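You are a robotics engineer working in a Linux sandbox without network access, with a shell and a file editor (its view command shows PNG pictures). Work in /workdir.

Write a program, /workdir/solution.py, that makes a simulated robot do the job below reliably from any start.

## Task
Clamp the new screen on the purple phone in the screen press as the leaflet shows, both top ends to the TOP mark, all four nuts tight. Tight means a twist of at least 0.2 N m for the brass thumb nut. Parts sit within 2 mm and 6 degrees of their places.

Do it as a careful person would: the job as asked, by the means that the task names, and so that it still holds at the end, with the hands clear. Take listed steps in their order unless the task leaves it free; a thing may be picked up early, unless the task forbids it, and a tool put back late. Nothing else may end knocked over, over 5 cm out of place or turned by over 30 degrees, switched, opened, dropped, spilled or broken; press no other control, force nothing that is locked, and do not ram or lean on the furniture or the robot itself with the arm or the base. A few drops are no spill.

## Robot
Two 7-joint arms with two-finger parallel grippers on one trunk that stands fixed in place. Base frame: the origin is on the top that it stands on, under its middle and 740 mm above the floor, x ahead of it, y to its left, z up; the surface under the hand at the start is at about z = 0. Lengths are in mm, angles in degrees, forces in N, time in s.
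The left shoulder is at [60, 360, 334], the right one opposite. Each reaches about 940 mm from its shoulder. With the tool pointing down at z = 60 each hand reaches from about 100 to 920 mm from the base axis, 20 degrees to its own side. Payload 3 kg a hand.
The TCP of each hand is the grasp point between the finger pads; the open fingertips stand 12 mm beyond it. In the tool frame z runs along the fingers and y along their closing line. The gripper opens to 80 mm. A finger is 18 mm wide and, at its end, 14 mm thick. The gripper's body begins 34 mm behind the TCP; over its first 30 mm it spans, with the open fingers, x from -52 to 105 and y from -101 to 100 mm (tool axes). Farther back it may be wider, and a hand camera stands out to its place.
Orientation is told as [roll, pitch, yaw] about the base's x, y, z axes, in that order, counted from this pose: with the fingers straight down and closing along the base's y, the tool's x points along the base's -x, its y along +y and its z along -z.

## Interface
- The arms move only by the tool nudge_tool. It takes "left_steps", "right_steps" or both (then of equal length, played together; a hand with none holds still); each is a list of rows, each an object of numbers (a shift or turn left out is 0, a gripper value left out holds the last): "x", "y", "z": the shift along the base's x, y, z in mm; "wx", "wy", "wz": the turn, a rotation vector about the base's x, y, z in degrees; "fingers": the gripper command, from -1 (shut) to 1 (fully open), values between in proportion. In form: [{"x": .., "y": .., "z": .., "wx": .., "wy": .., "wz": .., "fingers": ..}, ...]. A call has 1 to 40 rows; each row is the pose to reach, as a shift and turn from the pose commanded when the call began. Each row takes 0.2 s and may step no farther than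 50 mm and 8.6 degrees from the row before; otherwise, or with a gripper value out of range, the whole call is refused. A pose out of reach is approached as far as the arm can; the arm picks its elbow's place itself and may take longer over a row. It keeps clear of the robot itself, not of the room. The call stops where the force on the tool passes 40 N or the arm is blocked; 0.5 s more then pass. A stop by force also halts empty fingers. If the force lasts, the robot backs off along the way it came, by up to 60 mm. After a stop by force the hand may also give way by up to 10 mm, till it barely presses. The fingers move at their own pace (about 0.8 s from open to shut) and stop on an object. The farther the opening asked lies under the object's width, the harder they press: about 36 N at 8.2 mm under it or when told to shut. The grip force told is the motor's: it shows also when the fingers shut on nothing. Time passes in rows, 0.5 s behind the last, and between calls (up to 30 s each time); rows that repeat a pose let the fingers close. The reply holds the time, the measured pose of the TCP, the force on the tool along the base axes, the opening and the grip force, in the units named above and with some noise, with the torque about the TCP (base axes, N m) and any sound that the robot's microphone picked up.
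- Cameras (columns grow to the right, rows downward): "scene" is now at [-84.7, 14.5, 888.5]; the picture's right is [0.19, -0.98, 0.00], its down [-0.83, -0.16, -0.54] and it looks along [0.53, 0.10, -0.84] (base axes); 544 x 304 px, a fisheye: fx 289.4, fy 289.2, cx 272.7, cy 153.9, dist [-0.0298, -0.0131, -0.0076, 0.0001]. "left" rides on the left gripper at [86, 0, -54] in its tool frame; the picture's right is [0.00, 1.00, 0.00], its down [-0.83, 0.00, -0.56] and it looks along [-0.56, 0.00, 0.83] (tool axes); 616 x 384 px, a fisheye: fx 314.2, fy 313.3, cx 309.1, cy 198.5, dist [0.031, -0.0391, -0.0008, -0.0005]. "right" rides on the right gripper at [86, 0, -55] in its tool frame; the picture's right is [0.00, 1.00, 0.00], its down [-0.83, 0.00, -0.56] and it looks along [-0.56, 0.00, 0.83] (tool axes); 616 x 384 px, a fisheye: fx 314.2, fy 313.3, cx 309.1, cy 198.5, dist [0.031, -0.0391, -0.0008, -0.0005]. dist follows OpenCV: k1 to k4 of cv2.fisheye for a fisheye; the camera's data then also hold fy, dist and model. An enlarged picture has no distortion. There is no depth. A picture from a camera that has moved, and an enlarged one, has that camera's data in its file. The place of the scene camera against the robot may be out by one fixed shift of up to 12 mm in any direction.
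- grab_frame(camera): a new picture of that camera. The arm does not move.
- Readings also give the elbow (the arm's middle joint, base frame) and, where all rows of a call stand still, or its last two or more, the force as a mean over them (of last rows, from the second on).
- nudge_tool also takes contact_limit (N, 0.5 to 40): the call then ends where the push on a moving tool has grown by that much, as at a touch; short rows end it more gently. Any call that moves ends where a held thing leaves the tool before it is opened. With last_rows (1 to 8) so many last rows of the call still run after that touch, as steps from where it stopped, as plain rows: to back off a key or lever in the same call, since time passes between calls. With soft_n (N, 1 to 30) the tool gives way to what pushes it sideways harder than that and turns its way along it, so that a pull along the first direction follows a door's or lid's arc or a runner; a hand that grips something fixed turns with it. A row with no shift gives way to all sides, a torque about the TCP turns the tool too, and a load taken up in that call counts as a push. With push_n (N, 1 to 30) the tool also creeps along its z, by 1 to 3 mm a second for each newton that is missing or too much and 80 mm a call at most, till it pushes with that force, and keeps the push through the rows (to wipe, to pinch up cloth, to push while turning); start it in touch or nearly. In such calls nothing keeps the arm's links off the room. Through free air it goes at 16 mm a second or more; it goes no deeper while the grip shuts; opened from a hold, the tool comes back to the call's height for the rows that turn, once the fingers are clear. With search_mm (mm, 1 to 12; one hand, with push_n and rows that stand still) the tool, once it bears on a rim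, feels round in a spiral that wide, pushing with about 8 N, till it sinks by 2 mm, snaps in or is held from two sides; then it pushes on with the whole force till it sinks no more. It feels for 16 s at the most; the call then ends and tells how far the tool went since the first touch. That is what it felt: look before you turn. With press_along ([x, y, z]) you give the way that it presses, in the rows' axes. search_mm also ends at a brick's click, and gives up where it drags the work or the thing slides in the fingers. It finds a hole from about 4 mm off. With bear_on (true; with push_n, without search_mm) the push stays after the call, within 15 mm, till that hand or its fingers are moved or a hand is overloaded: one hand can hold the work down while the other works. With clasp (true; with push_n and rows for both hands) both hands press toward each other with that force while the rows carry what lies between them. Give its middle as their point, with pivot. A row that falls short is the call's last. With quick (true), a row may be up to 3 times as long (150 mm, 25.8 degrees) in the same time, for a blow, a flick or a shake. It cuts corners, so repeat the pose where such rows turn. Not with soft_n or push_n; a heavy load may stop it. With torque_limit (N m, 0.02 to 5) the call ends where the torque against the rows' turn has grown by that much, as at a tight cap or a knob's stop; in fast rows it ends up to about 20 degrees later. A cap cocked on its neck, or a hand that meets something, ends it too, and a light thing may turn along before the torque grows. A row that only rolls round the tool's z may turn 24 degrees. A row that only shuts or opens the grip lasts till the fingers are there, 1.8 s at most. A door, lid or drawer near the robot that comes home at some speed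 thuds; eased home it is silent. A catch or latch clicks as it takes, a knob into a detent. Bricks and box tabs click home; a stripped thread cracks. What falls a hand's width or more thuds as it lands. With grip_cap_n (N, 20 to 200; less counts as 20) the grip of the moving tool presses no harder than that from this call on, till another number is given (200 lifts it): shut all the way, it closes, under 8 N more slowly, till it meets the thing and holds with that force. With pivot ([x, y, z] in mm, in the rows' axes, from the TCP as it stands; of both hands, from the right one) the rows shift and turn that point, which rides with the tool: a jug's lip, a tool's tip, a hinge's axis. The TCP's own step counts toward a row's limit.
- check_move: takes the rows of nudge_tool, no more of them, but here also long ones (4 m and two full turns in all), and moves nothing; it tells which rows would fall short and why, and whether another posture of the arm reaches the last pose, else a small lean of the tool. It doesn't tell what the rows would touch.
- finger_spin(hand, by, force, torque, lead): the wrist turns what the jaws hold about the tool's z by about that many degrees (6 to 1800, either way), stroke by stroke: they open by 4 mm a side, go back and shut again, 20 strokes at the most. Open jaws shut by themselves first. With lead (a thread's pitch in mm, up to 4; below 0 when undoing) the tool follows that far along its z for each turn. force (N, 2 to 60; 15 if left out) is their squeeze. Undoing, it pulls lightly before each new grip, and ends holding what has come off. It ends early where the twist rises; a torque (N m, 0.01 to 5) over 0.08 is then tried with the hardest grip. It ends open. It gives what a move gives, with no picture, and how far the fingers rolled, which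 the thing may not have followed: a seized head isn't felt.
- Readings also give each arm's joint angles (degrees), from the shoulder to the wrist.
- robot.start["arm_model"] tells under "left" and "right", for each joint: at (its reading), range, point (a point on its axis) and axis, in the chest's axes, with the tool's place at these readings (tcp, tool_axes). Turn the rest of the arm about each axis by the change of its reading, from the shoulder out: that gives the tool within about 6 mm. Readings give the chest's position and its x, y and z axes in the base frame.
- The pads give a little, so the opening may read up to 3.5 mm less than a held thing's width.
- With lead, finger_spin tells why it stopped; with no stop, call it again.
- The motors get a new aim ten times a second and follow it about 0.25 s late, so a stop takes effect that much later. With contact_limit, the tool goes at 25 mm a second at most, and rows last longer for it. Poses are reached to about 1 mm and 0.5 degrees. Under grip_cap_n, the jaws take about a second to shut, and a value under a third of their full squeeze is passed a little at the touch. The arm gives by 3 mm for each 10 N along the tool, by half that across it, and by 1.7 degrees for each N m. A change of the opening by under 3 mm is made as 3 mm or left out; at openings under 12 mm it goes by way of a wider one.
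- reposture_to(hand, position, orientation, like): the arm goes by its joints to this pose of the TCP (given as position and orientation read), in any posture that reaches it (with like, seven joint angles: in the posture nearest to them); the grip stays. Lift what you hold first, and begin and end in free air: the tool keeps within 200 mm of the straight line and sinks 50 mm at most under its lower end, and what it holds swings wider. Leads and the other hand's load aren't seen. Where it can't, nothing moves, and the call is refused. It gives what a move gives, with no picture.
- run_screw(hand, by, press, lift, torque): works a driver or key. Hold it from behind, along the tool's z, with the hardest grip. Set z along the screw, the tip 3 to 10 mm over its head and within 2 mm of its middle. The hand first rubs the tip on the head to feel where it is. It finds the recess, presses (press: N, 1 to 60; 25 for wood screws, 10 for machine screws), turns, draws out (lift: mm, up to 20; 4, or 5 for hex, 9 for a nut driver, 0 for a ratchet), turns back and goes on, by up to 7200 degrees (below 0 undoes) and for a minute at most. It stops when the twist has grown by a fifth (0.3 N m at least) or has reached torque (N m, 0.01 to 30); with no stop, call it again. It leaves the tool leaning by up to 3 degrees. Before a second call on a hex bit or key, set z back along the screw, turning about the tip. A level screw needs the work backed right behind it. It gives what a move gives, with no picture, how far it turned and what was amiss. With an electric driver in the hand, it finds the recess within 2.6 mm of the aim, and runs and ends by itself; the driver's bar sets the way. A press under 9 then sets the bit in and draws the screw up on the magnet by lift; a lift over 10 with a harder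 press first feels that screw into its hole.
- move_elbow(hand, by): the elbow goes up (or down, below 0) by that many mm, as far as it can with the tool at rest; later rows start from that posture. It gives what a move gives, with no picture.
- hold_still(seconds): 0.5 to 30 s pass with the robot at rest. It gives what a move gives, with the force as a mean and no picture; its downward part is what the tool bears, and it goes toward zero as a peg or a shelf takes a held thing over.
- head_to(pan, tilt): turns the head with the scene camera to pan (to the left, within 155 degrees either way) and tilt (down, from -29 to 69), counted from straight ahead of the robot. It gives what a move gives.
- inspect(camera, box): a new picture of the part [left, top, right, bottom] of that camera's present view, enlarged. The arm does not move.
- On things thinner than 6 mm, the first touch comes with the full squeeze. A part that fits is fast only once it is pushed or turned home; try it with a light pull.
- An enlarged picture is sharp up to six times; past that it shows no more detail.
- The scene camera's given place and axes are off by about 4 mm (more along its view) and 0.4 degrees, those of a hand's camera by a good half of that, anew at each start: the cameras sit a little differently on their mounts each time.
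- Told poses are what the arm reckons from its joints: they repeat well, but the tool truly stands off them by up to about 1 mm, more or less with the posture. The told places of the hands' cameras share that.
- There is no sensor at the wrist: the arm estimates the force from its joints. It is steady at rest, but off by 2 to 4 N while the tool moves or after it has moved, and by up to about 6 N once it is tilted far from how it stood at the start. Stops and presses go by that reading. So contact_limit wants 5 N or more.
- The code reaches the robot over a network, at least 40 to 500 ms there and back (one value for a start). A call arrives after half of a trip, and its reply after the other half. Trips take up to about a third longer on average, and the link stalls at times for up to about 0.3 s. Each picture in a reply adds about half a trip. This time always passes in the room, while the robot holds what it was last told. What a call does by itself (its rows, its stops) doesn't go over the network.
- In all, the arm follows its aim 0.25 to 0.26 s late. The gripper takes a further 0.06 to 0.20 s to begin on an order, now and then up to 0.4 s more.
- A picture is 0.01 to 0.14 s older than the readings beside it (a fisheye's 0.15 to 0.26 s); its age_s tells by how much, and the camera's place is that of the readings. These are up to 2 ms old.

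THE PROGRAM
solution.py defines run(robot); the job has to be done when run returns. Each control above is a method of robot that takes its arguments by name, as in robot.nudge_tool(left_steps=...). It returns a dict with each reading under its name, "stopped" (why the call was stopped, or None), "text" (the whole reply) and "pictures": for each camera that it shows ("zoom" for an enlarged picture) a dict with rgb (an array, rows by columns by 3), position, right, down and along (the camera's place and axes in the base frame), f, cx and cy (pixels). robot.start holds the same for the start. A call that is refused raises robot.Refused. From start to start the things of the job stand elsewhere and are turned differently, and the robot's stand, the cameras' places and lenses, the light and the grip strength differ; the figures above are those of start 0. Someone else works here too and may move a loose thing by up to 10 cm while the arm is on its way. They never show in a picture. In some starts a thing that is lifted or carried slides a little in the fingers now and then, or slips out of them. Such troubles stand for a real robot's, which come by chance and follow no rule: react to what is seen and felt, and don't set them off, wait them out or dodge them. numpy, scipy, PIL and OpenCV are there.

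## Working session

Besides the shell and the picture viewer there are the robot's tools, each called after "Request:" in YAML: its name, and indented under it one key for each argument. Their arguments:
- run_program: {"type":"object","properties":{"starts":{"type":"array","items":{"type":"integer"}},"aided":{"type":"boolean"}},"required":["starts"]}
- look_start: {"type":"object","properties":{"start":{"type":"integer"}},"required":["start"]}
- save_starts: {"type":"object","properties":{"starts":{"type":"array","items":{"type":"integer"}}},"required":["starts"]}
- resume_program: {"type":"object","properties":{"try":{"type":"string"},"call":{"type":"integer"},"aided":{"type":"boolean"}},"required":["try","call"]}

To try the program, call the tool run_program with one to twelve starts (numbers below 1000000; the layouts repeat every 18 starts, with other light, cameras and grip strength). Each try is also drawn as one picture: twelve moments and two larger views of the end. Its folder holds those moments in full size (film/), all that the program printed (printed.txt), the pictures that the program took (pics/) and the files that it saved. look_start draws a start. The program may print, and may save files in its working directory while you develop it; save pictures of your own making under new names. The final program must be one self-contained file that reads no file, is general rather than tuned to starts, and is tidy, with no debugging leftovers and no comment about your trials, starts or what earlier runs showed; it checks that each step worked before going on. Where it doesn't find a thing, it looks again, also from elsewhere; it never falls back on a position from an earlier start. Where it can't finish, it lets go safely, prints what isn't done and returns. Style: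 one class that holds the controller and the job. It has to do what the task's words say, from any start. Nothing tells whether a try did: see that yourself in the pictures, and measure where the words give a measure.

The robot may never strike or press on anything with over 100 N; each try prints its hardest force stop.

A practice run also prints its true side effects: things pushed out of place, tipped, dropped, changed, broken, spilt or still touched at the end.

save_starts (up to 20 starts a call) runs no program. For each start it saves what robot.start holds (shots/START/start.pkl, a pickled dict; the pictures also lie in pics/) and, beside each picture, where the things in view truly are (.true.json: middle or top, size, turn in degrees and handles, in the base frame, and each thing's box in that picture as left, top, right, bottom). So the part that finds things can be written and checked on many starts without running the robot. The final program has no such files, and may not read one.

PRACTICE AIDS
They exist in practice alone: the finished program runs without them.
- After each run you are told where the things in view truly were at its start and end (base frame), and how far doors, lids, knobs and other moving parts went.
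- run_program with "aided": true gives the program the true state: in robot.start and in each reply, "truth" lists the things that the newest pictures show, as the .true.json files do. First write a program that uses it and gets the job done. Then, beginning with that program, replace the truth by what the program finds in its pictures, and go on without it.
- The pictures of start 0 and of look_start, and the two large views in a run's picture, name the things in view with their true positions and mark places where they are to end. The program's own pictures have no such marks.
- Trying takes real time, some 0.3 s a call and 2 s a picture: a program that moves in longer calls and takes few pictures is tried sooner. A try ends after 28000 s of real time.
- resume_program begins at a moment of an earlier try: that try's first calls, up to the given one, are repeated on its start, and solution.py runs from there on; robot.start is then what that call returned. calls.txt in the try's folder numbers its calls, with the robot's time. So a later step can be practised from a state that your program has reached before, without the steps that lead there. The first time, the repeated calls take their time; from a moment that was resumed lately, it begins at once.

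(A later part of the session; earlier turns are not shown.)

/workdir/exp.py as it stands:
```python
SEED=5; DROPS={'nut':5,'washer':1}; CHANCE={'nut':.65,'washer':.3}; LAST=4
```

```bash
cd /workdir && sed -n 800,1132p job.py
```

```text
            spot = moved(flat, way)
            room = max(self.room_for(kind, grasp, spot, solids) for grasp in grasps)
            strain = min(self.strain(hand, spot @ grasp) for hand in HANDS for grasp in grasps)
            jam = min(clearance([shift(*way * share) for share in np.linspace(0.1, 1, 10)], body, solids), 0)
            tried = sum(angle(way, old) < 40 for old in self.dragged)
            return min(room, 2.5) - 4 * max(strain - 0.8, 0) + 2 * jam - np.linalg.norm(way) / 30 - 6 * tried

        ways = [turn(z=direction)[:3, 0] * length for direction in range(0, 360, 15) for length in (14, 28, 50)]
        holds = [(0, 5), (0, 13)] if kind in ROUND else [(0, 5), (40, 5), (-40, 5)]
        for way, (along, ahead) in itertools.product(sorted(ways, key=merit, reverse=True)[:24], holds):
            spot = apply(part.pose, (along, 0, 0)) + ahead * unit(way)
            spot[2] = (body[:, 2] + body[:, 3])[np.linalg.norm((body[:, :3] - spot)[:, :2], axis=1) < 14].max() - 1.5
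            steps = [shift(*way * share) for share in np.linspace(0, 1, int(np.linalg.norm(way) / 2))]
            for pitch, yaw in itertools.product((0, 25, -25) if ahead < 9 else (0,), range(0, 360, 15)):
                pose = tool_pose(spot, yaw, pitch) @ shift(9 * np.sign(pitch), 0, -TIP)
                path = [raised(pose, 20)] + [step @ pose for step in steps[::3]]
                if (max(self.strain(self.hand, on_way) for on_way in path[::2]) < 0.9 and clearance(path, hand_balls(0), solids) > 1
                        and self.try_travel(raised(pose, 55), 0, [raised(pose, 22)])):
                    self.dragged.append(way)
                    self.feel_down(raised(pose, -8), 1.5, 6)
                    self.follow([step @ self.aim[self.hand] for step in steps], push_n=7, press_along=[0, 0, -1])
                    self.aim[self.hand], part.pose = self.tool(), moved(part.pose, way / 2)
                    return self.back_out()
        raise RuntimeError('there is no way to take the ' + kind)

    def grips(self):
        return -5 < self.opening() - grip_width(self.held.kind, self.grasp) < 2

    def check_grip(self):
        if not self.grips():
            raise RuntimeError('the %s is not in the fingers' % self.held.kind)

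    def sight_in_hand(self, camera):
        """Measures how the held part sits in the fingers."""
        kind, frame = {'pad': 'squeezed pad'}.get(self.held.kind, self.held.kind), self.tool() @ DOWN
        camera, fingers = posed(camera, inverse(frame) @ camera.pose), finger_solids(DOWN, self.opening())
        expected, rolls = DOWN @ inverse(self.grasp), (0, -8, 8) if kind == 'washer' else (0,)  # only a washer may sit askew
        poses = [moved(expected, UP * z, (roll, pitch, 0))
                 for z, pitch, roll in itertools.product((3, 0, -2, -4, -6, -8), (0, -4, 4, -9, 9, -16, 16), rolls)]
        pose, score = fit([camera], kind, expected, 2, (4, 2, 3, .2, .4 if kind in ROUND else 3, 1), fingers)
        slid, better = locate(camera, kind, poses, 12, (4, 2, 3, max(1, *rolls), 6, 1), fingers, 6)
        if max(score, better) < SEEN:
            raise RuntimeError('the %s is not to be seen in the fingers' % kind)
        if better > score + 0.08:
            pose = moved(slid, rotation=-rotation_between(expected, slid) * (1, 0, 0))
        if kind in ROUND:  # its distance is the least sure: within that doubt it is taken not to have slid sideways
            sight = unit(place_of(pose) - place_of(camera.pose))
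            pose = moved(pose, sight * np.clip((expected[0, 3] - pose[0, 3]) / sight[0], -2.5, 2.5))
        self.grasp = inverse(pose) @ DOWN

    def look_ahead(self):
        """A picture of what lies at the fingers and before them."""
        return self.zoom(self.hand, apply(self.tool(), (0, 0, 25)), 110)

    def sight_press(self, camera, reach=30):
        """The press, as this picture shows it; where it has moved, the records follow."""
        known, hiding = self.press_seen_by[self.hand], finger_solids(self.tool(), self.opening())
        hiding += [part_solid(part.kind, self.tool() @ inverse(self.grasp) if part is self.held else part.pose)
                   for part in self.parts if not part.seated]
        for model in ['press'] + ['loaded press'] * (not self.wanted('bar')):
            press, score = fit([camera], model, known, 2.5, (1.5, 1.5, 1, .2, .2, .4), hiding + self.seated_solids())
            if score > 0.6:
                break
        else:
            poses = [moved(known, rotation=UP * yaw) for yaw in np.arange(-10, 11) * reach / 30]
            found, _ = locate(camera, model, poses, reach, (5, 5, 1, .2, .2, 2), hiding)
            loads = [(found @ inverse(known) @ pose, *shape) for pose, *shape in self.seated_solids()]
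            press, score = max((press, score), fit([camera], model, found, 2, (2, 2, 1, .2, .2, 1), hiding + loads),
                               key=lambda result: result[1])
        if score < 0.4:
            self.press_lost = True
            raise RuntimeError('the press is not where it was')
        self.press_lost = False
        change = moved(levelled(press), UP * (known - press)[2, 3]) @ inverse(known)
        if np.abs(change @ known @ shift(52, 38) - known @ shift(52, 38))[:2, 3].max() > 1.5 or np.abs(press - known)[:2, 3].max() > 1.5:
            self.press = change @ self.press
            self.press_seen_by = {hand: change @ pose for hand, pose in self.press_seen_by.items()}
            for part in self.parts:
                part.pose = change @ part.pose if part.seated else part.pose
        return press

    def seat_part(self, seat):
        """Lowers the held part to its seat."""
        kind = self.held.kind
        underside = seat[2, 3] - SIZE[kind][2] / 2
        entry = max((STUD_TOP if kind in BORE else GUIDE_TOP) - underside, 0)
        goal = self.press_seen_by[self.hand] @ seat @ self.grasp
        above = raised(goal, STUD_TOP + 12 - underside)
        self.travel(above, then=self.between(above, raised(goal, entry + 12), 10), bound_for=goal)
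        for _ in range(4):
            self.check_grip()
            camera = self.look_ahead()
            self.sight_in_hand(camera if kind not in ROUND else self.zoom(self.hand, apply(self.tool(), (0, 0, 10)), 30))
            target = self.sight_press(camera) @ seat
            self.unsure = True
            self.glide(raised(target @ self.grasp, entry + 12))
            if self.lower(target):
                return
            self.glide(raised(self.aim[self.hand], (target @ self.grasp - self.tool())[2, 3] + entry + 12), 10)
        raise RuntimeError('the %s does not go down to its seat' % kind)

    def lower(self, target):
        """Feels the held part down to its seat; returns whether it is home."""
        kind, goal = self.held.kind, target @ self.grasp
        home = goal[2, 3] + max(overhang(kind, self.grasp, target), 0)  # the fingertips may land first
        for attempt in range(4):
            self.feel_down(moved(goal, UP * (home - goal[2, 3] - 1.5)), 1.5, 12 if attempt else 8)
            self.check_grip()
            gap = self.tool()[2, 3] - home
            rise = self.rise_of_top_end() if kind in MARKINGS else 0
            if abs(rise) > 2:  # that end is caught on the guides
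                goal = moved(goal, -np.sign(rise) * 1.1 * target[:3, 0] * (attempt % 2 == 0))
                self.play([moved(goal, UP * (self.tool()[2, 3] - goal[2, 3] + 2))])
                continue
            if gap < (1.6 if kind in BORE else 2.5):
                return True
            self.follow([self.aim[self.hand]], push_n=8, search_mm=3 if kind in BORE else 2, press_along=[0, 0, -1])
            self.aim[self.hand] = self.tool()
            goal = moved(goal, (*(self.tool() - goal)[:2, 3], 0))
            if kind in BORE and self.tool()[2, 3] < home + 2.3:
                return True
            if self.tool()[2, 3] > home + gap - 1.5:
                break
        return False

    def rise_of_top_end(self):
        """How much higher the held part's top end is than its other end."""
        self.sight_in_hand(self.zoom(self.hand, apply(self.tool(), (0, 0, 12)), 110))
        return (self.tool() @ inverse(self.grasp))[2, 0] * SIZE[self.held.kind][0]

    def set_down(self, target):
        goal = target @ self.grasp
        top = TRAVEL_FLOOR + 10
        self.travel(raised(goal, top), then=self.between(raised(goal, top), raised(goal, 14), 10), bound_for=goal)
        self.feel_down(raised(goal, -1), 1.5, 6)
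        self.let_go()

    def let_go(self):
        self.set_fingers(grip_width(self.held.kind, self.grasp) + 2 * JAW_GAP)
        self.held.pose, self.held = self.tool() @ inverse(self.grasp), None
        self.back_out()

    def back_out(self):
        clear = backed(self.aim[self.hand], 25)
        self.play(self.between(self.aim[self.hand], clear, 7) + self.between(clear, raised(clear, max(95 - clear[2, 3], 1)), 15))

    def unwind(self):
        """Rolls the open hand back from near the end of the wrist's range."""
        excess = HANDS[self.hand] * (self.joints()[6] + 45)
        if abs(excess) > 90:
            self.play([self.aim[self.hand] @ turn(z=roll) for roll in np.linspace(0, 0.6 * excess, 14)[1:]])

    def spin(self, seat, height):
        """Turns the nut between the fingers, which stands that high over its seat; returns whether it has become tight."""
        for _ in range(6):
            if not self.held:
                place = apply(self.sight_press(self.look_ahead()) @ seat, (0, 0, height + NUT_GRIP))
                self.feel_down(tool_pose(place, yaw_and_lean(self.tool())[0]), 2)
            self.held = None
            reply = self.call('finger_spin', hand=self.hand, by=720, force=15, torque=TORQUE, lead=PITCH)
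            self.aim[self.hand] = self.tool()
            if self.opening() < SIZE['nut'][0] + 2 * JAW_GAP:
                self.set_fingers(SIZE['nut'][0] + 3 * JAW_GAP)
            self.unwind()
            height = max(height - reply.get('fingers rolled', 0) / 360 * PITCH, 0)
            if reply['stopped']:
                break
        self.back_out()
        return 'torque asked' in (reply['stopped'] or '')

    def sight_seat(self, kind, seat, others, aside=0):
        """How a part lies against its seat (None where there is none), past the other seated parts."""
        like = moved(self.tool(), rotation=UP * aside)
        camera = self.look_at(place_of(self.press @ seat), 85 if kind in ROUND else 115, 110, like)
        target = self.sight_press(camera) @ seat
        if kind in ROUND:
            camera = self.zoom(self.hand, place_of(target), 50)
        hiding = press_solids(self.press)[1:] + [part_solid(part.kind, part.pose) for part in others]
        pose, score = max((fit([camera], kind, raised(target, z), 2.5, (2, 2, 2, 3, 3, 3), hiding)
                           for z in ((0, 3, 6) if kind == 'nut' else (0,))), key=lambda result: result[1])
        if score * min(1, 0.3 + colour_share(camera, kind, pose, hiding)) > SURE:
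            return inverse(target) @ top_end_first(camera, kind, pose)

    def confirm(self, kind, seat, aside=0):
        """Looks whether a part sits in a seat, and enters it in the list if so."""
        error = self.sight_seat(kind, seat, [part for part in self.parts if part.seated], aside)
        if error is None or angle(error[:3, 2], UP) > 5 or abs(heading(error[:3, 0])) > 3.5:
            return False
        if np.linalg.norm(error[:2, 3]) > (1.4 if kind == 'pad' else 2.5) or not -2.5 < error[2, 3] < 3 + THREAD_RUN * (kind == 'nut'):
            return False
        pose = self.press @ seat
        self.parts = [part for part in self.parts if part.kind != kind or np.linalg.norm((part.pose - pose)[:2, 3]) > 13]
        self.parts.append(SimpleNamespace(kind=kind, pose=pose, score=1, seated=True, camera=None))
        self.unsure = False
        return True

    def fetch(self, kind, seat):
        """Picks up a part of a kind and returns the plan for it, or draws one into the open."""
        if not self.loose(kind):
            self.search(kind)
        parts = [part for part in self.loose(kind) if self.at_press(part, 15)] or self.loose(kind)
        plans = [plan for part in parts for plan in itertools.islice(self.direct_plans(part, seat), 1)]
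        plans = plans or [plan for part in parts for plan in itertools.islice(self.staging_plans(part), 1)]
        plan = min(plans, key=lambda plan: plan.cost - 3 * plan.part.score, default=None)
        part = plan.part if plan else max(parts, key=lambda part: part.score)
        hand = plan.hand if plan else self.easier_hand(place_of(part.pose) + 100 * UP)
        for _ in range(3):
            self.use_calibrated(hand)
            part = self.examine(part, plan.part.pose @ plan.grasp if plan else self.tool())
            plan = next((plan for plan in itertools.islice(self.plans_for(part, seat), 30)
                         if plan.hand != hand or self.feasible(plan)), None)
            if not plan:
                break
            if plan.hand == hand:
                self.pick(plan)
                return plan
            hand = plan.hand
        self.snags, self.barred = [], {hand: [] for hand in HANDS}
        self.drag_out(part)

    def install(self, kind, seat):
        """Takes a part one stage on; returns whether it is in its seat now."""
        if self.unsure and self.hand and self.confirm(kind, seat, 90):
            return True
        self.unsure = False
        plan = self.fetch(kind, seat)
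        if not plan:
            return False
        if not plan.direct:
            self.set_down(plan.target)
            return False
        seat = inverse(self.press) @ plan.target
        self.seat_part(raised(seat, THREAD_RUN * (kind == 'nut')))
        if kind == 'nut' and plan.grasp[2, 2] < -0.98:
            plan.part.pose = plan.target
            self.spin(seat, THREAD_RUN)
        else:
            self.let_go()
        if not self.confirm(kind, seat):
            raise RuntimeError('the %s is not seen to sit in its place' % kind)
        return True

    def tighten(self, seat):
        """Tries a nut once more; returns whether it is down and tight."""
        place = place_of(self.press @ seat)
        others = [part for part in self.parts if part.seated and np.linalg.norm(place_of(part.pose) - place) > 1]
        self.use_calibrated(self.easier_hand(place + NUT_GRIP * UP, True))
        before = self.sight_seat('nut', seat, others)
        if before is None:
            raise RuntimeError('a nut is not to be seen on its stud')
        height = before[2, 3] * (before[2, 3] > 1.5)
        over = tool_pose(apply(self.press_seen_by[self.hand] @ seat, (0, 0, 30 + NUT_GRIP)))
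        over = moved(over, rotation=UP * self.arm_bearing(self.hand, over)[1])
        self.travel(over, 40, [raised(over, -10)])
        return self.spin(seat, height) and height == 0

    def comb(self, camera, kind, centre, yaws):
        """Tries a kind of part at every spot round a place, where its colour may not tell it from what it lies on."""
        step, occluders = 28 if kind in ROUND else 50, self.occluders(True)
        for offset in sorted(itertools.product(range(-4, 5), range(-4, 5), [0]), key=np.linalg.norm):
            place = centre + step * np.array(offset)
            if len(self.loose(kind)) < self.wanted(kind) and distance(press_solids(self.press)[0], place * (1, 1, 0)) < 20:
                pose, score = find_part(camera, kind, place, step / 2 + 2, yaws, self.floors(kind, True, place), occluders)
                if score > 0.75:
                    self.note(kind, pose, score, camera)

    def look_for(self, kind, place, yaws):
        """Looks from up to three sides for a part that is missing from the list."""
        place = np.r_[place[:2], self.floors(kind, True, place)[-1] + 5]
        for aside in (0, 120, 120):
            camera = self.look_at(place, 150, 150, moved(self.tool(), rotation=UP * aside))
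            self.take_stock(camera, place, 190)
            self.comb(camera, kind, place, yaws)
            if len(self.loose(kind)) == self.wanted(kind):
                break

    def recover(self):
        """Empties the hand after a mishap and brings it up."""
        if self.hand is None:
            return
        self.aim[self.hand], dropped = self.tool(), None
        if self.held and not self.grips():
            dropped, self.held = self.held, None
            dropped.pose = self.tool() @ inverse(self.grasp)
            self.set_fingers(self.opening() + 2 * JAW_GAP)
        start = self.tool()
        for clear in (raised(start, max(125 - start[2, 3], 5)), backed(start, 50), moved(start, (30, 0, 50))):
            if self.in_reach(self.between(start, clear, 8)):
                self.glide(clear, 8)
                break
        if dropped:
            self.unsure |= self.at_press(dropped, 20)
            self.forget(dropped)
            self.look_for(dropped.kind, place_of(dropped.pose), heading(dropped.pose[:3, 0]) + np.arange(-30, 31, 5))
        elif self.held:
            plans = self.plans(self.held, [(0, self.grasp, self.resting_places(self.held))], hands=[self.hand])
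            plan = next(filter(self.feasible, itertools.islice(plans, 10)), None)
            self.set_down(plan.target if plan else self.held.pose)
        if self.press_lost:
            self.sight_press(self.look_at(place_of(self.press), 200, 200), 110)

    def persist(self, action, *arguments):
        """Repeats an action till it reports success; returns whether it did."""
        troubled, self.troubles = False, 0
        for _ in range(TRIES):
            try:
                if troubled:
                    self.recover()
                troubled = False
                if action(*arguments):
                    return True
            except (RuntimeError, self.robot.Refused) as trouble:
                print(trouble)
                troubled, self.troubles = True, self.troubles + 1
        return False

    def agenda(self):
        return ([('find the press and the parts', self.get_bearings)]
                + [('fit the ' + kind, self.install, kind, seat) for kind, seat in STEPS]
                + [('tighten the nut', self.tighten, seat) for kind, seat in STEPS if kind == 'nut'])

    def run(self):
        agenda = self.agenda()
        while agenda and self.persist(*agenda[0][1:]):
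            agenda.pop(0)
        for action in [self.recover] * bool(agenda) + [self.park]:
            self.persist(lambda: action() or True)
        undone = ['%s (%d)' % (task, len(list(items))) for task, items in itertools.groupby(item[0] for item in agenda)]
        print('Not done: ' + ', '.join(undone) if undone else 'The screen is clamped and all four nuts are tight.')


def run(robot):
    ScreenClamping(robot).run()
```

```bash
cd /workdir && cat stress.py && cat devtail.py | head -90 && cat build.py
```

```text
TRIES=30
_seat=C.seat_part
_rng=None
def _drop(s,seat):
    global _rng
    if _rng is None: _rng=np.random.default_rng(SEED+int(abs(s.shoulder['left'][0]*1000+s.press[0,3]*1000)))
    kind=s.held.kind
    if DROPS.get(kind,0)<=0 or _rng.random()>CHANCE.get(kind,1): return _seat(s,seat)
    DROPS[kind]-=1
    goal=s.press_seen_by[s.hand]@seat@s.grasp
    above=raised(goal,STUD_TOP+12-(seat[2,3]-SIZE[kind][2]/2))
    poses=next(s.routes(above))
    left=np.array([np.linalg.norm((p-above)[:2,3]) for p in poses])
    k=int(np.argmin(np.abs(left-_rng.uniform(10,150))))
    if k>6: s.play(poses[:k-5]); poses=poses[k-5:]; k=5
    poses=poses[:k+3]
    R=s.rows(poses+poses[-1:]*2)
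    for r in R[s.hand+'_steps'][k:]: r['fingers']=min((s.opening()+14)/40-1,1.)
    s.call('nudge_tool',**R); s.aim[s.hand]=poses[-1]
    s.call('hold_still',seconds=1.5)
    log('PRINT-ish TESTDROP',kind)
    raise RuntimeError('test drop')
C.seat_part=_drop
_lf=C.look_for
def _look_for(s,kind,place,yaws):
    try: _lf(s,kind,place,yaws)
    finally:
        T=[t for t in s.reading.get('truth',[]) if {'phone':'body'}.get(kind,kind) in t['name'].split()[-1]]
        log('LANDED',kind,len(s.loose(kind)),s.wanted(kind),[(apply(inverse(s.press),t['centre']).round().tolist(),t['tilt']) for t in T],'|',[(apply(inverse(s.press),place_of(p.pose)).round().tolist(),round(angle(p.pose[:3,2],UP)),round(float(p.score),2)) for p in s.loose(kind)])
C.look_for=_look_for
C.agenda=lambda s:_agenda(s)[SKIP:LAST]
CAP=1100
def _cap(s,*a,**k):
    if _N["calls"]>CAP: raise TimeoutError('cap')
wrapm('install',before=_cap)
def _spin(s,seat,height):
    s.held=None
    s.call('finger_spin',hand=s.hand,by=300,force=15,torque=TORQUE,lead=PITCH); s.aim[s.hand]=s.tool()
    if s.opening()<33: s.set_fingers(36)
    s.unwind(); s.back_out(); return True
C.spin=_spin
import sys, time as _t, pickle as _pk, traceback as _tb
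np.set_printoptions(suppress=True,precision=2,linewidth=200)
_print=print
def print(*a,**k):
    if 'file' not in k:
        _print('PRINT',*a,file=_LOG,flush=True)
        if not str(a[0]).startswith(('Not','The','calls')): return
    _print(*[str(x)[:70] for x in a] if 'file' not in k else a,**k)
_LOG=open('log.txt','w')
def log(*a): print(*a,file=_LOG,flush=True)
def desc(p): return '%s yaw %.1f tilt %.1f'%(place_of(p),heading(p[:3,0]),angle(p[:3,2],UP))
def tdesc(p): y,l=yaw_and_lean(p); return '%s yaw %.1f lean %s'%(place_of(p),y,l[:2])
def err(a,b): return 'd%s r%s'%(place_of(a)-place_of(b),rotation_between(b,a))
_N={'calls':0,'pics':0}
C=ScreenClamping
def wrapm(name,before=None,after=None):
    f=getattr(C,name)
    def g(self,*a,**k):
        if before: before(self,*a,**k)
        t=_t.process_time()
        r=f(self,*a,**k)
        if after: after(self,r,_t.process_time()-t,*a,**k)
        return r
    setattr(C,name,g)
_P={}
def _watch(s):
    for t in s.reading.get('truth',[]):
        if 'press base' in t['name'] or 'phone body' in t['name'] and t['centre'][2]==21:
            c=np.array(t['centre'][:2])
            if np.abs(c-_P.setdefault('c',c)).max()>1.5: log('PRINT-ish PRESS MOVED',_P['c'],c); _P['c']=c
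def _call(self,r,dt,control,**k):
    _N['calls']+=1; h=self.hand
    if control in('inspect','grab_frame'):
        _N['pics']+=1; _watch(self); log('   #%d %s %s'%(_N['calls'],control,k)); return
    if h and h+'_position' in r:
        o={a:b for a,b in k.items() if 'steps' not in a and control in('nudge_tool',)}
        log('   #%d t%.0f %s %s %s p%s o%s F%s w%.1f g%.0f el%s q7=%.0f q4=%.0f q3=%.0f%s'%(_N['calls'],r['time'],control,h[0],o or '',r[h+'_position'],r[h+'_orientation'],r[h+'_ft_force'],r[h+'_grip_width'],r[h+'_grasp_force'],[round(v) for v in r[h+'_elbow']],r[h+'_joint angles'][6],r[h+'_joint angles'][3],r[h+'_joint angles'][2],' STOP '+r['stopped'].replace('the force on the tool','F')[:90] if r['stopped'] else ''))
        extra=[l for l in r['text'].split('\n') if not l.startswith(('time','left_','right_','chest','head pan'))]
        extra=[l for l in extra if "joints allow" not in l and not l.startswith(('stops so far','stopped in row'))]
        if extra: log('      TEXT',extra)
wrapm('call',after=_call)
def _reach(self,r,dt,poses):
    _N['calls']+=1
    if not r: log('   #%d out of reach'%_N['calls'],tdesc(poses[-1]),self.robot_text)
_cm=None
def _truth(self,kind,place):
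    T=[t for t in self.reading.get('truth',[]) if {'phone':'body'}.get(kind,kind) in t['name'].split()[-1]]
    if not T: return ''
    t=min(T,key=lambda t:np.linalg.norm(np.array(t['centre'])-place)); return ' TRUE %s yaw %s tilt %s'%(t['centre'],t['yaw'],t['tilt'])
wrapm('in_reach',after=_reach)
wrapm('calibrate',after=lambda s,r,dt,h:log('CAL',h,err(s.mount_error[h],np.eye(4)),desc(s.press_seen_by[h]),'%.1fs'%dt))
wrapm('take_stock',after=lambda s,r,dt,*a:log('STOCK %.1fs'%dt,*['\n     %s %s %.2f'%(p.kind,desc(p.pose),p.score)+_truth(s,p.kind,place_of(p.pose)) for p in r]))
wrapm('feasible',after=lambda s,ok,dt,r:log('PLAN',ok,r.part.kind,'direct' if r.direct else 'staging',r.hand,'cost %.2f pick %s put %s'%(r.cost,tdesc(r.part.pose@r.grasp),tdesc(r.target@r.grasp))))
_G={}
wrapm('sight_in_hand',before=lambda s,c:_G.update(g=s.grasp),after=lambda s,r,dt,c:log('INHAND',s.held.kind,err(DOWN@inverse(s.grasp),DOWN@inverse(_G['g'])),'now',desc(DOWN@inverse(s.grasp))))
wrapm('sight_press',after=lambda s,r,dt,c,*a:log('PRESS',err(r,s.press_seen_by[s.hand])))
wrapm('feel_down',after=lambda s,r,dt,g,*a,**k:log('FELT',err(s.tool(),g)))
_fit=fit
def fit(cams,kind,pose,reach,spread,occ=()):
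    r=_fit(cams,kind,pose,reach,spread,occ)
    import sys
    who=sys._getframe(1).f_code.co_name
    if who not in('locate','sight_seat','<genexpr>'): log('  fit',who,kind,'%.2f'%r[1],err(r[0],pose))
    return r
def _save(self,tag):
    st={k:v for k,v in vars(self).items() if k not in('robot','reading')}
    st['lens']={n:SimpleNamespace(**{**vars(c),'image':np.zeros(c.image.shape[:2]+(0,))}) for n,c in self.lens.items()}
    for p in st['parts']: p.camera=None
    _pk.dump(st,open('state_%d.pkl'%_N['calls'],'wb')); log('=====',tag,'call',_N['calls'])
wrapm('persist',before=lambda s,a,*r:_save(s,'%s %s'%(a.__name__,[x if isinstance(x,str) else x[:2,3] for x in r])))
wrapm('recover',before=lambda s:_save(s,'recover'))
wrapm('sight_seat',after=lambda s,r,dt,k,*a:log('SEAT',k,None if r is None else err(r,np.eye(4))))
wrapm('note',after=lambda s,r,dt,k,p,sc,c:sys._getframe(2).f_code.co_name=='comb' and log('DROPPED',k,desc(p),sc,_truth(s,k,place_of(p))))
class _Robot:
    def __init__(s,r): s._r=r; s.start=r.start; s.Refused=r.Refused
    def __getattr__(s,n):
        f=getattr(s._r,n)
        if n!='check_move': return f
        def g(**k):
            r=f(**k); C.robot_text=r['text'][:250]; return r
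        return g
wrapm('drag_out',before=lambda s,p:log('PRINT-ish DRAG',p.kind,desc(p.pose)),after=lambda s,r,dt,p:log('DRAGGED',desc(p.pose),'%.1fs'%dt))
wrapm('comb',after=lambda s,r,dt,*a:log('COMB %.1fs'%dt))
RESUME=None
SKIP=0
_agenda=C.agenda
C.agenda=lambda s:_agenda(s)[SKIP:]
def job(j): j.run()
def run(robot):
    robot=_Robot(robot); t0=_t.time()
import sys
def body(f): return ''.join(l for l in open(f) if not l.startswith(('from geo import','from vis import')))
s=open('geo.py').read().rstrip()+'\n\n\n'+body('vis.py').rstrip()+'\n\n\n'+body('job.py')
for f in sys.argv[1:]: s+='\n\n'+open(f).read()
open('solution.py','w').write(s)
compile(s,'solution.py','exec'); print(len(s.splitlines()),'lines')
```

```bash
cd /workdir && echo "SEED=6; DROPS={'nut':4,'washer':1}; CHANCE={'nut':.65,'washer':.3}; LAST=18" > exp.py && python build.py devtail.py stress.py exp.py
```

```text
1980 lines
```

Request:
run_program:
  starts: [0,4,6,10,17,1,9,15]
  aided: true

```text
start 0: the program ran to its end; ended at 1119 s after 698 calls; force stops 0; side effects: none; picture: runs/027_start0/film.png
truly, at the start (base frame, mm): purple phone body middle [273.0, 220.0, 14.0], turned -88.0 degrees; replacement screen middle [358.0, 220.0, 11.0], turned -92.0 degrees; yellow pressure pad middle [452.0, 258.0, 8.0], turned -113.0 degrees; red clamp bar middle [123.0, -22.0, 5.0], turned -178.0 degrees; red clamp bar middle [303.0, -220.0, 8.0], turned -88.0 degrees; white stop sleeve middle [487.0, 81.0, 14.0], turned -26.0 degrees; thick washer middle [268.0, -280.0, 12.0], turned -90.0 degrees; white stop sleeve middle [494.0, 129.0, 14.0], turned -91.0 degrees; thick washer middle [268.0, -325.0, 12.0], turned -90.0 degrees; white stop sleeve middle [470.0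, 34.0, 14.0], turned 81.0 degrees; thick washer middle [328.0, -280.0, 12.0], turned -90.0 degrees; white stop sleeve middle [418.0, -2.0, 14.0], turned -176.0 degrees; thick washer middle [328.0, -325.0, 12.0], turned -90.0 degrees; brass thumb nut middle [355.0, -149.0, 11.0], turned 3.0 degrees; brass thumb nut middle [493.0, -113.0, 11.0], turned 77.0 degrees; brass thumb nut middle [383.0, -360.0, 9.0], turned 103.0 degrees
truly, at the end (base frame, mm): purple phone body middle [313.0, -15.0, 21.0], turned -90.0 degrees; replacement screen middle [313.0, -15.0, 26.0], turned -90.0 degrees; yellow pressure pad middle [314.0, -14.0, 32.0], turned -90.0 degrees; red clamp bar middle [313.0, 22.0, 42.0], turned -90.0 degrees; red clamp bar middle [313.0, -52.0, 42.0], turned -90.0 degrees; white stop sleeve middle [261.0, 23.0, 26.0], turned -22.0 degrees; thick washer middle [262.0, 23.0, 49.0], turned -107.0 degrees; white stop sleeve middle [365.0, -53.0, 26.0], turned -87.0 degrees; thick washer middle [269.0, -151.0, 5.0], turned -53.0 degrees; white stop sleeve middle [365.0, 22.0, 26.0], turned 70.0 degrees; thick washer middle [261.0, -53.0, 49.0], turned -104.0 degrees; white stop sleeve middle [261.0, -53.0, 26.0], turned 179.0 degrees; thick washer middle [364.0, -53.0, 49.0], turned -16.0 degrees; brass thumb nut middle [261.0, -53.0, 63.0], turned 52.0 degrees; brass thumb nut middle [365.0, 23.0, 63.0], turned 127.0 degrees; brass thumb nut middle [261.0, 23.0, 64.0], turned 67.0 degrees
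The screen is clamped and all four nuts are tight.
calls {'calls': 696, 'pics': 153} cpu 138 real 2523

start 4: the program ran to its end; ended at 1075 s after 677 calls; force stops 0; side effects: none; picture: runs/027_start4/film.png
truly, at the start (base frame, mm): purple phone body middle [223.0, 270.0, 14.0], turned -88.0 degrees; replacement screen middle [308.0, 270.0, 11.0], turned -92.0 degrees; yellow pressure pad middle [415.0, 356.0, 8.0], turned 54.0 degrees; red clamp bar middle [253.0, -115.0, 8.0], turned -90.0 degrees; red clamp bar middle [122.0, -193.0, 7.0], turned -103.0 degrees; white stop sleeve middle [418.0, 2.0, 14.0], turned 85.0 degrees; thick washer middle [218.0, -230.0, 12.0], turned -90.0 degrees; white stop sleeve middle [426.0, 53.0, 14.0], turned -54.0 degrees; thick washer middle [218.0, -275.0, 12.0], turned -90.0 degrees; white stop sleeve middle [390.0, -168.0, 14.0], turned -135.0 degrees; thick washer middle [278.0, -230.0, 12.0], turned -90.0 degrees; white stop sleeve middle [361.0, 179.0, 14.0], turned -123.0 degrees; thick washer middle [278.0, -275.0, 12.0], turned -90.0 degrees; brass thumb nut middle [350.0, -106.0, 11.0], turned 47.0 degrees; brass thumb nut middle [430.0, -80.0, 11.0], turned 165.0 degrees; brass thumb nut middle [438.0, -201.0, 11.0], turned -101.0 degrees
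truly, at the end (base frame, mm): purple phone body middle [248.0, 48.0, 21.0], turned -100.0 degrees; replacement screen middle [248.0, 48.0, 26.0], turned -100.0 degrees; yellow pressure pad middle [248.0, 51.0, 32.0], turned 80.0 degrees; red clamp bar middle [241.0, 11.0, 42.0], turned -100.0 degrees; red clamp bar middle [255.0, 86.0, 42.0], turned -100.0 degrees; white stop sleeve middle [292.0, 2.0, 26.0], turned 59.0 degrees; thick washer middle [203.0, 94.0, 49.0], turned -88.0 degrees; white stop sleeve middle [203.0, 94.0, 26.0], turned -63.0 degrees; thick washer middle [292.0, 2.0, 49.0], turned -106.0 degrees; white stop sleeve middle [306.0, 76.0, 26.0], turned -154.0 degrees; thick washer middle [306.0, 76.0, 49.0], turned -103.0 degrees; white stop sleeve middle [190.0, 19.0, 26.0], turned -120.0 degrees; thick washer middle [190.0, 19.0, 49.0], turned -123.0 degrees; brass thumb nut middle [203.0, 94.0, 63.0], turned 72.0 degrees; brass thumb nut middle [190.0, 19.0, 63.0], turned -78.0 degrees; brass thumb nut middle [293.0, 2.0, 64.0], turned 88.0 degrees
The screen is clamped and all four nuts are tight.
calls {'calls': 680, 'pics': 140} cpu 129 real 2400

start 6: the program ran to its end; ended at 1538 s after 773 calls; force stops 0; side effects: none; picture: runs/027_start6/film.png
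truly, at the start (base frame, mm): purple phone body middle [273.0, 220.0, 14.0], turned -88.0 degrees; replacement screen middle [358.0, 220.0, 11.0], turned -92.0 degrees; yellow pressure pad middle [476.0, 292.0, 8.0], turned -21.0 degrees; red clamp bar middle [116.0, -109.0, 5.0], turned 177.0 degrees; red clamp bar middle [281.0, -190.0, 8.0], turned 115.0 degrees; white stop sleeve middle [482.0, 21.0, 14.0], turned -65.0 degrees; thick washer middle [268.0, -280.0, 12.0], turned -90.0 degrees; white stop sleeve middle [473.0, -46.0, 14.0], turned 31.0 degrees; thick washer middle [268.0, -325.0, 12.0], turned -90.0 degrees; white stop sleeve middle [354.0, 103.0, 14.0], turned 75.0 degrees; thick washer middle [328.0, -280.0, 12.0], turned -90.0 degrees; white stop sleeve middle [484.0, 121.0, 14.0], turned -97.0 degrees; thick washer middle [328.0, -325.0, 12.0], turned -90.0 degrees; brass thumb nut middle [494.0, 82.0, 11.0], turned -5.0 degrees; brass thumb nut middle [429.0, -131.0, 11.0], turned 15.0 degrees; brass thumb nut middle [457.0, -262.0, 11.0], turned -164.0 degrees
truly, at the end (base frame, mm): purple phone body middle [316.0, -10.0, 21.0], turned -91.0 degrees; replacement screen middle [317.0, -10.0, 26.0], turned -91.0 degrees; yellow pressure pad middle [317.0, -10.0, 32.0], turned -91.0 degrees; red clamp bar middle [317.0, 27.0, 42.0], turned 89.0 degrees; red clamp bar middle [315.0, -48.0, 42.0], turned 89.0 degrees; white stop sleeve middle [369.0, 26.0, 26.0], turned -68.0 degrees; white stop sleeve middle [263.0, -48.0, 26.0], turned 52.0 degrees; thick washer middle [368.0, 27.0, 49.0], turned -67.0 degrees; white stop sleeve middle [264.0, 29.0, 26.0], turned -25.0 degrees; thick washer middle [367.0, -49.0, 49.0], turned -101.0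 degrees; white stop sleeve middle [368.0, -50.0, 26.0], turned 126.0 degrees; thick washer middle [265.0, 29.0, 49.0], turned -100.0 degrees; brass thumb nut middle [264.0, -48.0, 63.0], turned 68.0 degrees; brass thumb nut middle [369.0, 27.0, 63.0], turned 67.0 degrees; brass thumb nut middle [265.0, 28.0, 63.0], turned 78.0 degrees; brass thumb nut middle [292.0, -141.0, 11.0], turned -16.0 degrees
Not done: fit the nut (1)
calls {'calls': 1127, 'pics': 147} cpu 382 real 3323

start 10: the program ran to its end; ended at 1130 s after 681 calls; force stops 0; side effects: none; picture: runs/027_start10/film.png
truly, at the start (base frame, mm): purple phone body middle [273.0, 220.0, 14.0], turned -88.0 degrees; replacement screen middle [358.0, 220.0, 11.0], turned -92.0 degrees; yellow pressure pad middle [485.0, 257.0, 8.0], turned 158.0 degrees; red clamp bar middle [303.0, -165.0, 8.0], turned -90.0 degrees; red clamp bar middle [303.0, -220.0, 8.0], turned -88.0 degrees; white stop sleeve middle [474.0, 13.0, 14.0], turned 114.0 degrees; thick washer middle [268.0, -280.0, 12.0], turned -90.0 degrees; white stop sleeve middle [434.0, 156.0, 14.0], turned -15.0 degrees; thick washer middle [268.0, -325.0, 12.0], turned -90.0 degrees; white stop sleeve middle [403.0, -128.0, 14.0], turned -113.0 degrees; thick washer middle [328.0, -280.0, 12.0], turned -90.0 degrees; white stop sleeve middle [412.0, 22.0, 14.0], turned -80.0 degrees; thick washer middle [328.0, -325.0, 12.0], turned -90.0 degrees; brass thumb nut middle [472.0, 68.0, 11.0], turned -31.0 degrees; brass thumb nut middle [443.0, -215.0, 11.0], turned 134.0 degrees; brass thumb nut middle [213.0, -314.0, 9.0], turned -137.0 degrees
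truly, at the end (base frame, mm): purple phone body middle [313.0, -15.0, 21.0], turned -90.0 degrees; replacement screen middle [313.0, -15.0, 26.0], turned -90.0 degrees; yellow pressure pad middle [312.0, -14.0, 32.0], turned 91.0 degrees; red clamp bar middle [312.0, -53.0, 42.0], turned -90.0 degrees; red clamp bar middle [313.0, 23.0, 42.0], turned -90.0 degrees; white stop sleeve middle [365.0, 23.0, 26.0], turned 111.0 degrees; thick washer middle [365.0, 23.0, 49.0], turned -104.0 degrees; white stop sleeve middle [261.0, -53.0, 26.0], turned -24.0 degrees; thick washer middle [365.0, -52.0, 49.0], turned -74.0 degrees; white stop sleeve middle [365.0, -52.0, 26.0], turned -110.0 degrees; thick washer middle [262.0, -53.0, 49.0], turned -98.0 degrees; white stop sleeve middle [261.0, 23.0, 26.0], turned -48.0 degrees; thick washer middle [261.0, 23.0, 49.0], turned -77.0 degrees; brass thumb nut middle [261.0, -53.0, 63.0], turned -8.0 degrees; brass thumb nut middle [261.0, 23.0, 64.0], turned 97.0 degrees; brass thumb nut middle [365.0, 23.0, 63.0], turned -83.0 degrees
The screen is clamped and all four nuts are tight.
calls {'calls': 683, 'pics': 148} cpu 201 real 2525

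start 17: the program ran to its end; ended at 1021 s after 608 calls; force stops 0; side effects: none; picture: runs/027_start17/film.png
truly, at the start (base frame, mm): purple phone body middle [223.0, 270.0, 14.0], turned -88.0 degrees; replacement screen middle [308.0, 270.0, 11.0], turned -92.0 degrees; yellow pressure pad middle [393.0, 270.0, 8.0], turned -87.0 degrees; red clamp bar middle [203.0, -99.0, 8.0], turned 85.0 degrees; red clamp bar middle [121.0, 126.0, 5.0], turned 4.0 degrees; white stop sleeve middle [424.0, 86.0, 14.0], turned 155.0 degrees; thick washer middle [218.0, -230.0, 12.0], turned -90.0 degrees; white stop sleeve middle [368.0, -84.0, 14.0], turned 158.0 degrees; thick washer middle [218.0, -275.0, 12.0], turned -90.0 degrees; white stop sleeve middle [405.0, 190.0, 14.0], turned -14.0 degrees; thick washer middle [278.0, -230.0, 12.0], turned -90.0 degrees; white stop sleeve middle [367.0, -30.0, 14.0], turned -10.0 degrees; thick washer middle [278.0, -275.0, 12.0], turned -90.0 degrees; brass thumb nut middle [418.0, 5.0, 11.0], turned -29.0 degrees; brass thumb nut middle [315.0, -117.0, 11.0], turned -29.0 degrees; brass thumb nut middle [426.0, -244.0, 11.0], turned -161.0 degrees
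truly, at the end (base frame, mm): purple phone body middle [263.0, 34.0, 21.0], turned -90.0 degrees; replacement screen middle [263.0, 35.0, 26.0], turned -90.0 degrees; yellow pressure pad middle [263.0, 35.0, 32.0], turned -90.0 degrees; red clamp bar middle [262.0, 6.0, 42.0], turned 100.0 degrees; red clamp bar middle [264.0, 73.0, 42.0], turned 90.0 degrees; white stop sleeve middle [315.0, -3.0, 26.0], turned 132.0 degrees; thick washer middle [310.0, 16.0, 48.0], turned -95.0 degrees; white stop sleeve middle [315.0, 73.0, 26.0], turned 174.0 degrees; white stop sleeve middle [211.0, -3.0, 26.0], turned -17.0 degrees; thick washer middle [212.0, -4.0, 49.0], turned -90.0 degrees; white stop sleeve middle [211.0, 73.0, 26.0], turned -22.0 degrees; thick washer middle [315.0, 72.0, 49.0], turned -98.0 degrees; brass thumb nut middle [211.0, -3.0, 63.0], turned 38.0 degrees; brass thumb nut middle [211.0, 73.0, 63.0], turned 23.0 degrees; brass thumb nut middle [315.0, -3.0, 63.0], turned -113.0 degrees; brass thumb nut middle [315.0, 73.0, 63.0], turned -22.0 degrees
The screen is clamped and all four nuts are tight.
calls {'calls': 608, 'pics': 132} cpu 116 real 2299

start 1: the program ran to its end; ended at 883 s after 781 calls; force stops 0; side effects: none; picture: runs/027_start1/film.png
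truly, at the start (base frame, mm): purple phone body middle [223.0, 170.0, 14.0], turned -88.0 degrees; replacement screen middle [308.0, 170.0, 11.0], turned -92.0 degrees; yellow pressure pad middle [424.0, 240.0, 8.0], turned -146.0 degrees; red clamp bar middle [220.0, -206.0, 8.0], turned -104.0 degrees; red clamp bar middle [253.0, -270.0, 8.0], turned -88.0 degrees; white stop sleeve middle [427.0, -1.0, 14.0], turned 175.0 degrees; thick washer middle [218.0, -330.0, 12.0], turned -90.0 degrees; white stop sleeve middle [428.0, -180.0, 14.0], turned -32.0 degrees; thick washer middle [218.0, -375.0, 12.0], turned -90.0 degrees; white stop sleeve middle [365.0, -71.0, 14.0], turned 89.0 degrees; thick washer middle [278.0, -330.0, 12.0], turned -90.0 degrees; white stop sleeve middle [444.0, 26.0, 14.0], turned 1.0 degrees; thick washer middle [278.0, -375.0, 12.0], turned -90.0 degrees; brass thumb nut middle [441.0, -257.0, 11.0], turned 58.0 degrees; brass thumb nut middle [377.0, -152.0, 11.0], turned 72.0 degrees; brass thumb nut middle [349.0, -307.0, 11.0], turned 10.0 degrees
truly, at the end (base frame, mm): purple phone body middle [263.0, -65.0, 21.0], turned -90.0 degrees; replacement screen middle [263.0, -65.0, 26.0], turned -90.0 degrees; yellow pressure pad middle [263.0, -65.0, 32.0], turned -90.0 degrees; red clamp bar middle [220.0, -206.0, 8.0], turned -104.0 degrees; red clamp bar middle [253.0, -270.0, 8.0], turned -88.0 degrees; white stop sleeve middle [314.0, -27.0, 26.0], turned -180.0 degrees; thick washer middle [218.0, -330.0, 12.0], turned -90.0 degrees; white stop sleeve middle [211.0, -27.0, 26.0], turned -21.0 degrees; thick washer middle [218.0, -375.0, 12.0], turned -90.0 degrees; white stop sleeve middle [315.0, -103.0, 26.0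], turned 90.0 degrees; thick washer middle [278.0, -330.0, 12.0], turned -90.0 degrees; white stop sleeve middle [211.0, -103.0, 26.0], turned -38.0 degrees; thick washer middle [278.0, -375.0, 12.0], turned -90.0 degrees; brass thumb nut middle [441.0, -257.0, 11.0], turned 58.0 degrees; brass thumb nut middle [377.0, -152.0, 11.0], turned 72.0 degrees; brass thumb nut middle [349.0, -307.0, 11.0], turned 10.0 degrees
Not done: fit the bar (2), fit the washer (4), fit the nut (4)
calls {'calls': 781, 'pics': 45} cpu 37 real 1503

start 9: the program ran to its end; ended at 1408 s after 782 calls; force stops 0; side effects: none; picture: runs/027_start9/film.png
truly, at the start (base frame, mm): purple phone body middle [273.0, 170.0, 14.0], turned -88.0 degrees; replacement screen middle [358.0, 170.0, 11.0], turned -92.0 degrees; yellow pressure pad middle [475.0, 257.0, 8.0], turned -162.0 degrees; red clamp bar middle [303.0, -215.0, 8.0], turned -90.0 degrees; red clamp bar middle [232.0, -273.0, 8.0], turned -86.0 degrees; white stop sleeve middle [496.0, -156.0, 14.0], turned 95.0 degrees; thick washer middle [268.0, -330.0, 12.0], turned -90.0 degrees; white stop sleeve middle [489.0, -217.0, 14.0], turned -55.0 degrees; thick washer middle [268.0, -375.0, 12.0], turned -90.0 degrees; white stop sleeve middle [474.0, 48.0, 14.0], turned 52.0 degrees; thick washer middle [328.0, -330.0, 12.0], turned -90.0 degrees; white stop sleeve middle [396.0, 80.0, 14.0], turned 99.0 degrees; thick washer middle [328.0, -375.0, 12.0], turned -90.0 degrees; brass thumb nut middle [436.0, -118.0, 11.0], turned 133.0 degrees; brass thumb nut middle [370.0, -265.0, 11.0], turned 89.0 degrees; brass thumb nut middle [507.0, -408.0, 8.0], turned 106.0 degrees
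truly, at the end (base frame, mm): purple phone body middle [313.0, -65.0, 21.0], turned -90.0 degrees; replacement screen middle [313.0, -65.0, 26.0], turned -90.0 degrees; yellow pressure pad middle [313.0, -65.0, 32.0], turned -90.0 degrees; red clamp bar middle [313.0, -103.0, 42.0], turned -90.0 degrees; red clamp bar middle [313.0, -28.0, 42.0], turned -90.0 degrees; white stop sleeve middle [365.0, -102.0, 26.0], turned 110.0 degrees; thick washer middle [260.0, -27.0, 49.0], turned -67.0 degrees; white stop sleeve middle [260.0, -27.0, 26.0], turned -65.0 degrees; thick washer middle [261.0, -103.0, 49.0], turned -70.0 degrees; white stop sleeve middle [365.0, -27.0, 26.0], turned 48.0 degrees; thick washer middle [365.0, -102.0, 49.0], turned -130.0 degrees; white stop sleeve middle [260.0, -103.0, 26.0], turned 110.0 degrees; brass thumb nut middle [365.0, -27.0, 63.0], turned 174.0 degrees; brass thumb nut middle [261.0, -103.0, 63.0], turned 130.0 degrees; brass thumb nut middle [432.0, 87.0, 11.0], turned 171.0 degrees; brass thumb nut middle [227.0, -389.0, 11.0], turned -101.0 degrees
Not done: fit the nut (2)
calls {'calls': 1228, 'pics': 128} cpu 470 real 2998

start 15: the program ran to its end; ended at 1002 s after 614 calls; force stops 0; side effects: none; picture: runs/027_start15/film.png
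truly, at the start (base frame, mm): purple phone body middle [273.0, 220.0, 14.0], turned -88.0 degrees; replacement screen middle [358.0, 220.0, 11.0], turned -92.0 degrees; yellow pressure pad middle [468.0, 310.0, 8.0], turned -90.0 degrees; red clamp bar middle [303.0, -165.0, 8.0], turned -90.0 degrees; red clamp bar middle [212.0, -10.0, 7.0], turned -6.0 degrees; white stop sleeve middle [464.0, -179.0, 14.0], turned -172.0 degrees; thick washer middle [268.0, -280.0, 12.0], turned -90.0 degrees; white stop sleeve middle [469.0, -146.0, 14.0], turned -27.0 degrees; thick washer middle [268.0, -325.0, 12.0], turned -90.0 degrees; white stop sleeve middle [334.0, 113.0, 14.0], turned 61.0 degrees; thick washer middle [328.0, -280.0, 12.0], turned -90.0 degrees; white stop sleeve middle [433.0, 182.0, 14.0], turned 164.0 degrees; thick washer middle [328.0, -325.0, 12.0], turned -90.0 degrees; brass thumb nut middle [479.0, -105.0, 11.0], turned 9.0 degrees; brass thumb nut middle [398.0, -215.0, 11.0], turned 101.0 degrees; brass thumb nut middle [491.0, -304.0, 11.0], turned 103.0 degrees
truly, at the end (base frame, mm): purple phone body middle [314.0, -15.0, 21.0], turned -90.0 degrees; replacement screen middle [314.0, -15.0, 26.0], turned -90.0 degrees; yellow pressure pad middle [313.0, -15.0, 32.0], turned -90.0 degrees; red clamp bar middle [314.0, -53.0, 42.0], turned -89.0 degrees; red clamp bar middle [314.0, 23.0, 42.0], turned -90.0 degrees; white stop sleeve middle [365.0, -53.0, 26.0], turned -161.0 degrees; thick washer middle [365.0, -53.0, 49.0], turned -111.0 degrees; white stop sleeve middle [262.0, 23.0, 26.0], turned -60.0 degrees; thick washer middle [261.0, 23.0, 49.0], turned -75.0 degrees; white stop sleeve middle [366.0, 23.0, 26.0],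 turned 113.0 degrees; thick washer middle [261.0, -53.0, 49.0], turned -86.0 degrees; white stop sleeve middle [262.0, -53.0, 26.0], turned 134.0 degrees; thick washer middle [366.0, 22.0, 49.0], turned -76.0 degrees; brass thumb nut middle [261.0, -53.0, 63.0], turned -8.0 degrees; brass thumb nut middle [365.0, -53.0, 63.0], turned 172.0 degrees; brass thumb nut middle [365.0, 23.0, 63.0], turned 155.0 degrees
The screen is clamped and all four nuts are tight.
calls {'calls': 613, 'pics': 136} cpu 160 real 2285
```

```bash
cd /workdir && cat summ2.py && python summ2.py 027 1 | cut -c1-200 | head -40
```

```text
import sys,glob,re
for d in sorted(glob.glob('runs/%s_start*'%sys.argv[1]),key=lambda d:int(d.split('start')[1])):
    if len(sys.argv)>2 and d.split('start')[1] not in sys.argv[2:]: continue
    L=open(d+'/log.txt').read().split('\n'); out=[]
    for i,l in enumerate(L):
        if 'test drop' in l or 'TESTDROP' in l or 'is clamped' in l: continue
        if l.startswith('=====') and 'recover' not in l and 'lambda' not in l: step=re.sub(r"array|[\[\]\(\)' ]|install|\.",'',l[7:].split('call')[0]); new=True
        k=None
        if l.startswith('PRINT') and 'calls' not in l or 'Error' in l: k=re.sub(r'was stopped in row \d+ | hand\)|the |-ish|ish ','',l[6:100].replace('; the commanded pose','|').split('|')[0])
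        if l.startswith('LANDED'):
            _,kind,n,w,rest=l.split(' ',4); T,F=map(eval,rest.split(' | '))
            T=[t for t in T if not(abs(abs(t[0][0])-38)<2 and abs(abs(t[0][1])-52)<2) and (t[1] or abs(t[0][0])<100 and abs(t[0][1])<72)]
            k='LAND %s/%s %s'%(n,w,' '.join('%s t%d'%(str([int(v) for v in t[0]]).replace(' ',''),t[1]) for t in T))
        if l.startswith('PLAN True') and 'staging' in l: k='stage'+l.split()[4][0]
        if k:
            out.append(('\n  '+step+': ' if new else '')+'L%d %s'%(i+1,k)); new=False
    print(d.split('/')[1],'; '.join(out))
027_start1 
  bar,38,0: L287 right elbow has no room; L297 right elbow has no room; L307 right elbow has no room; L317 right elbow has no room; L327 right elbow has no room; L337 right elbow has no room; L347 rig
```

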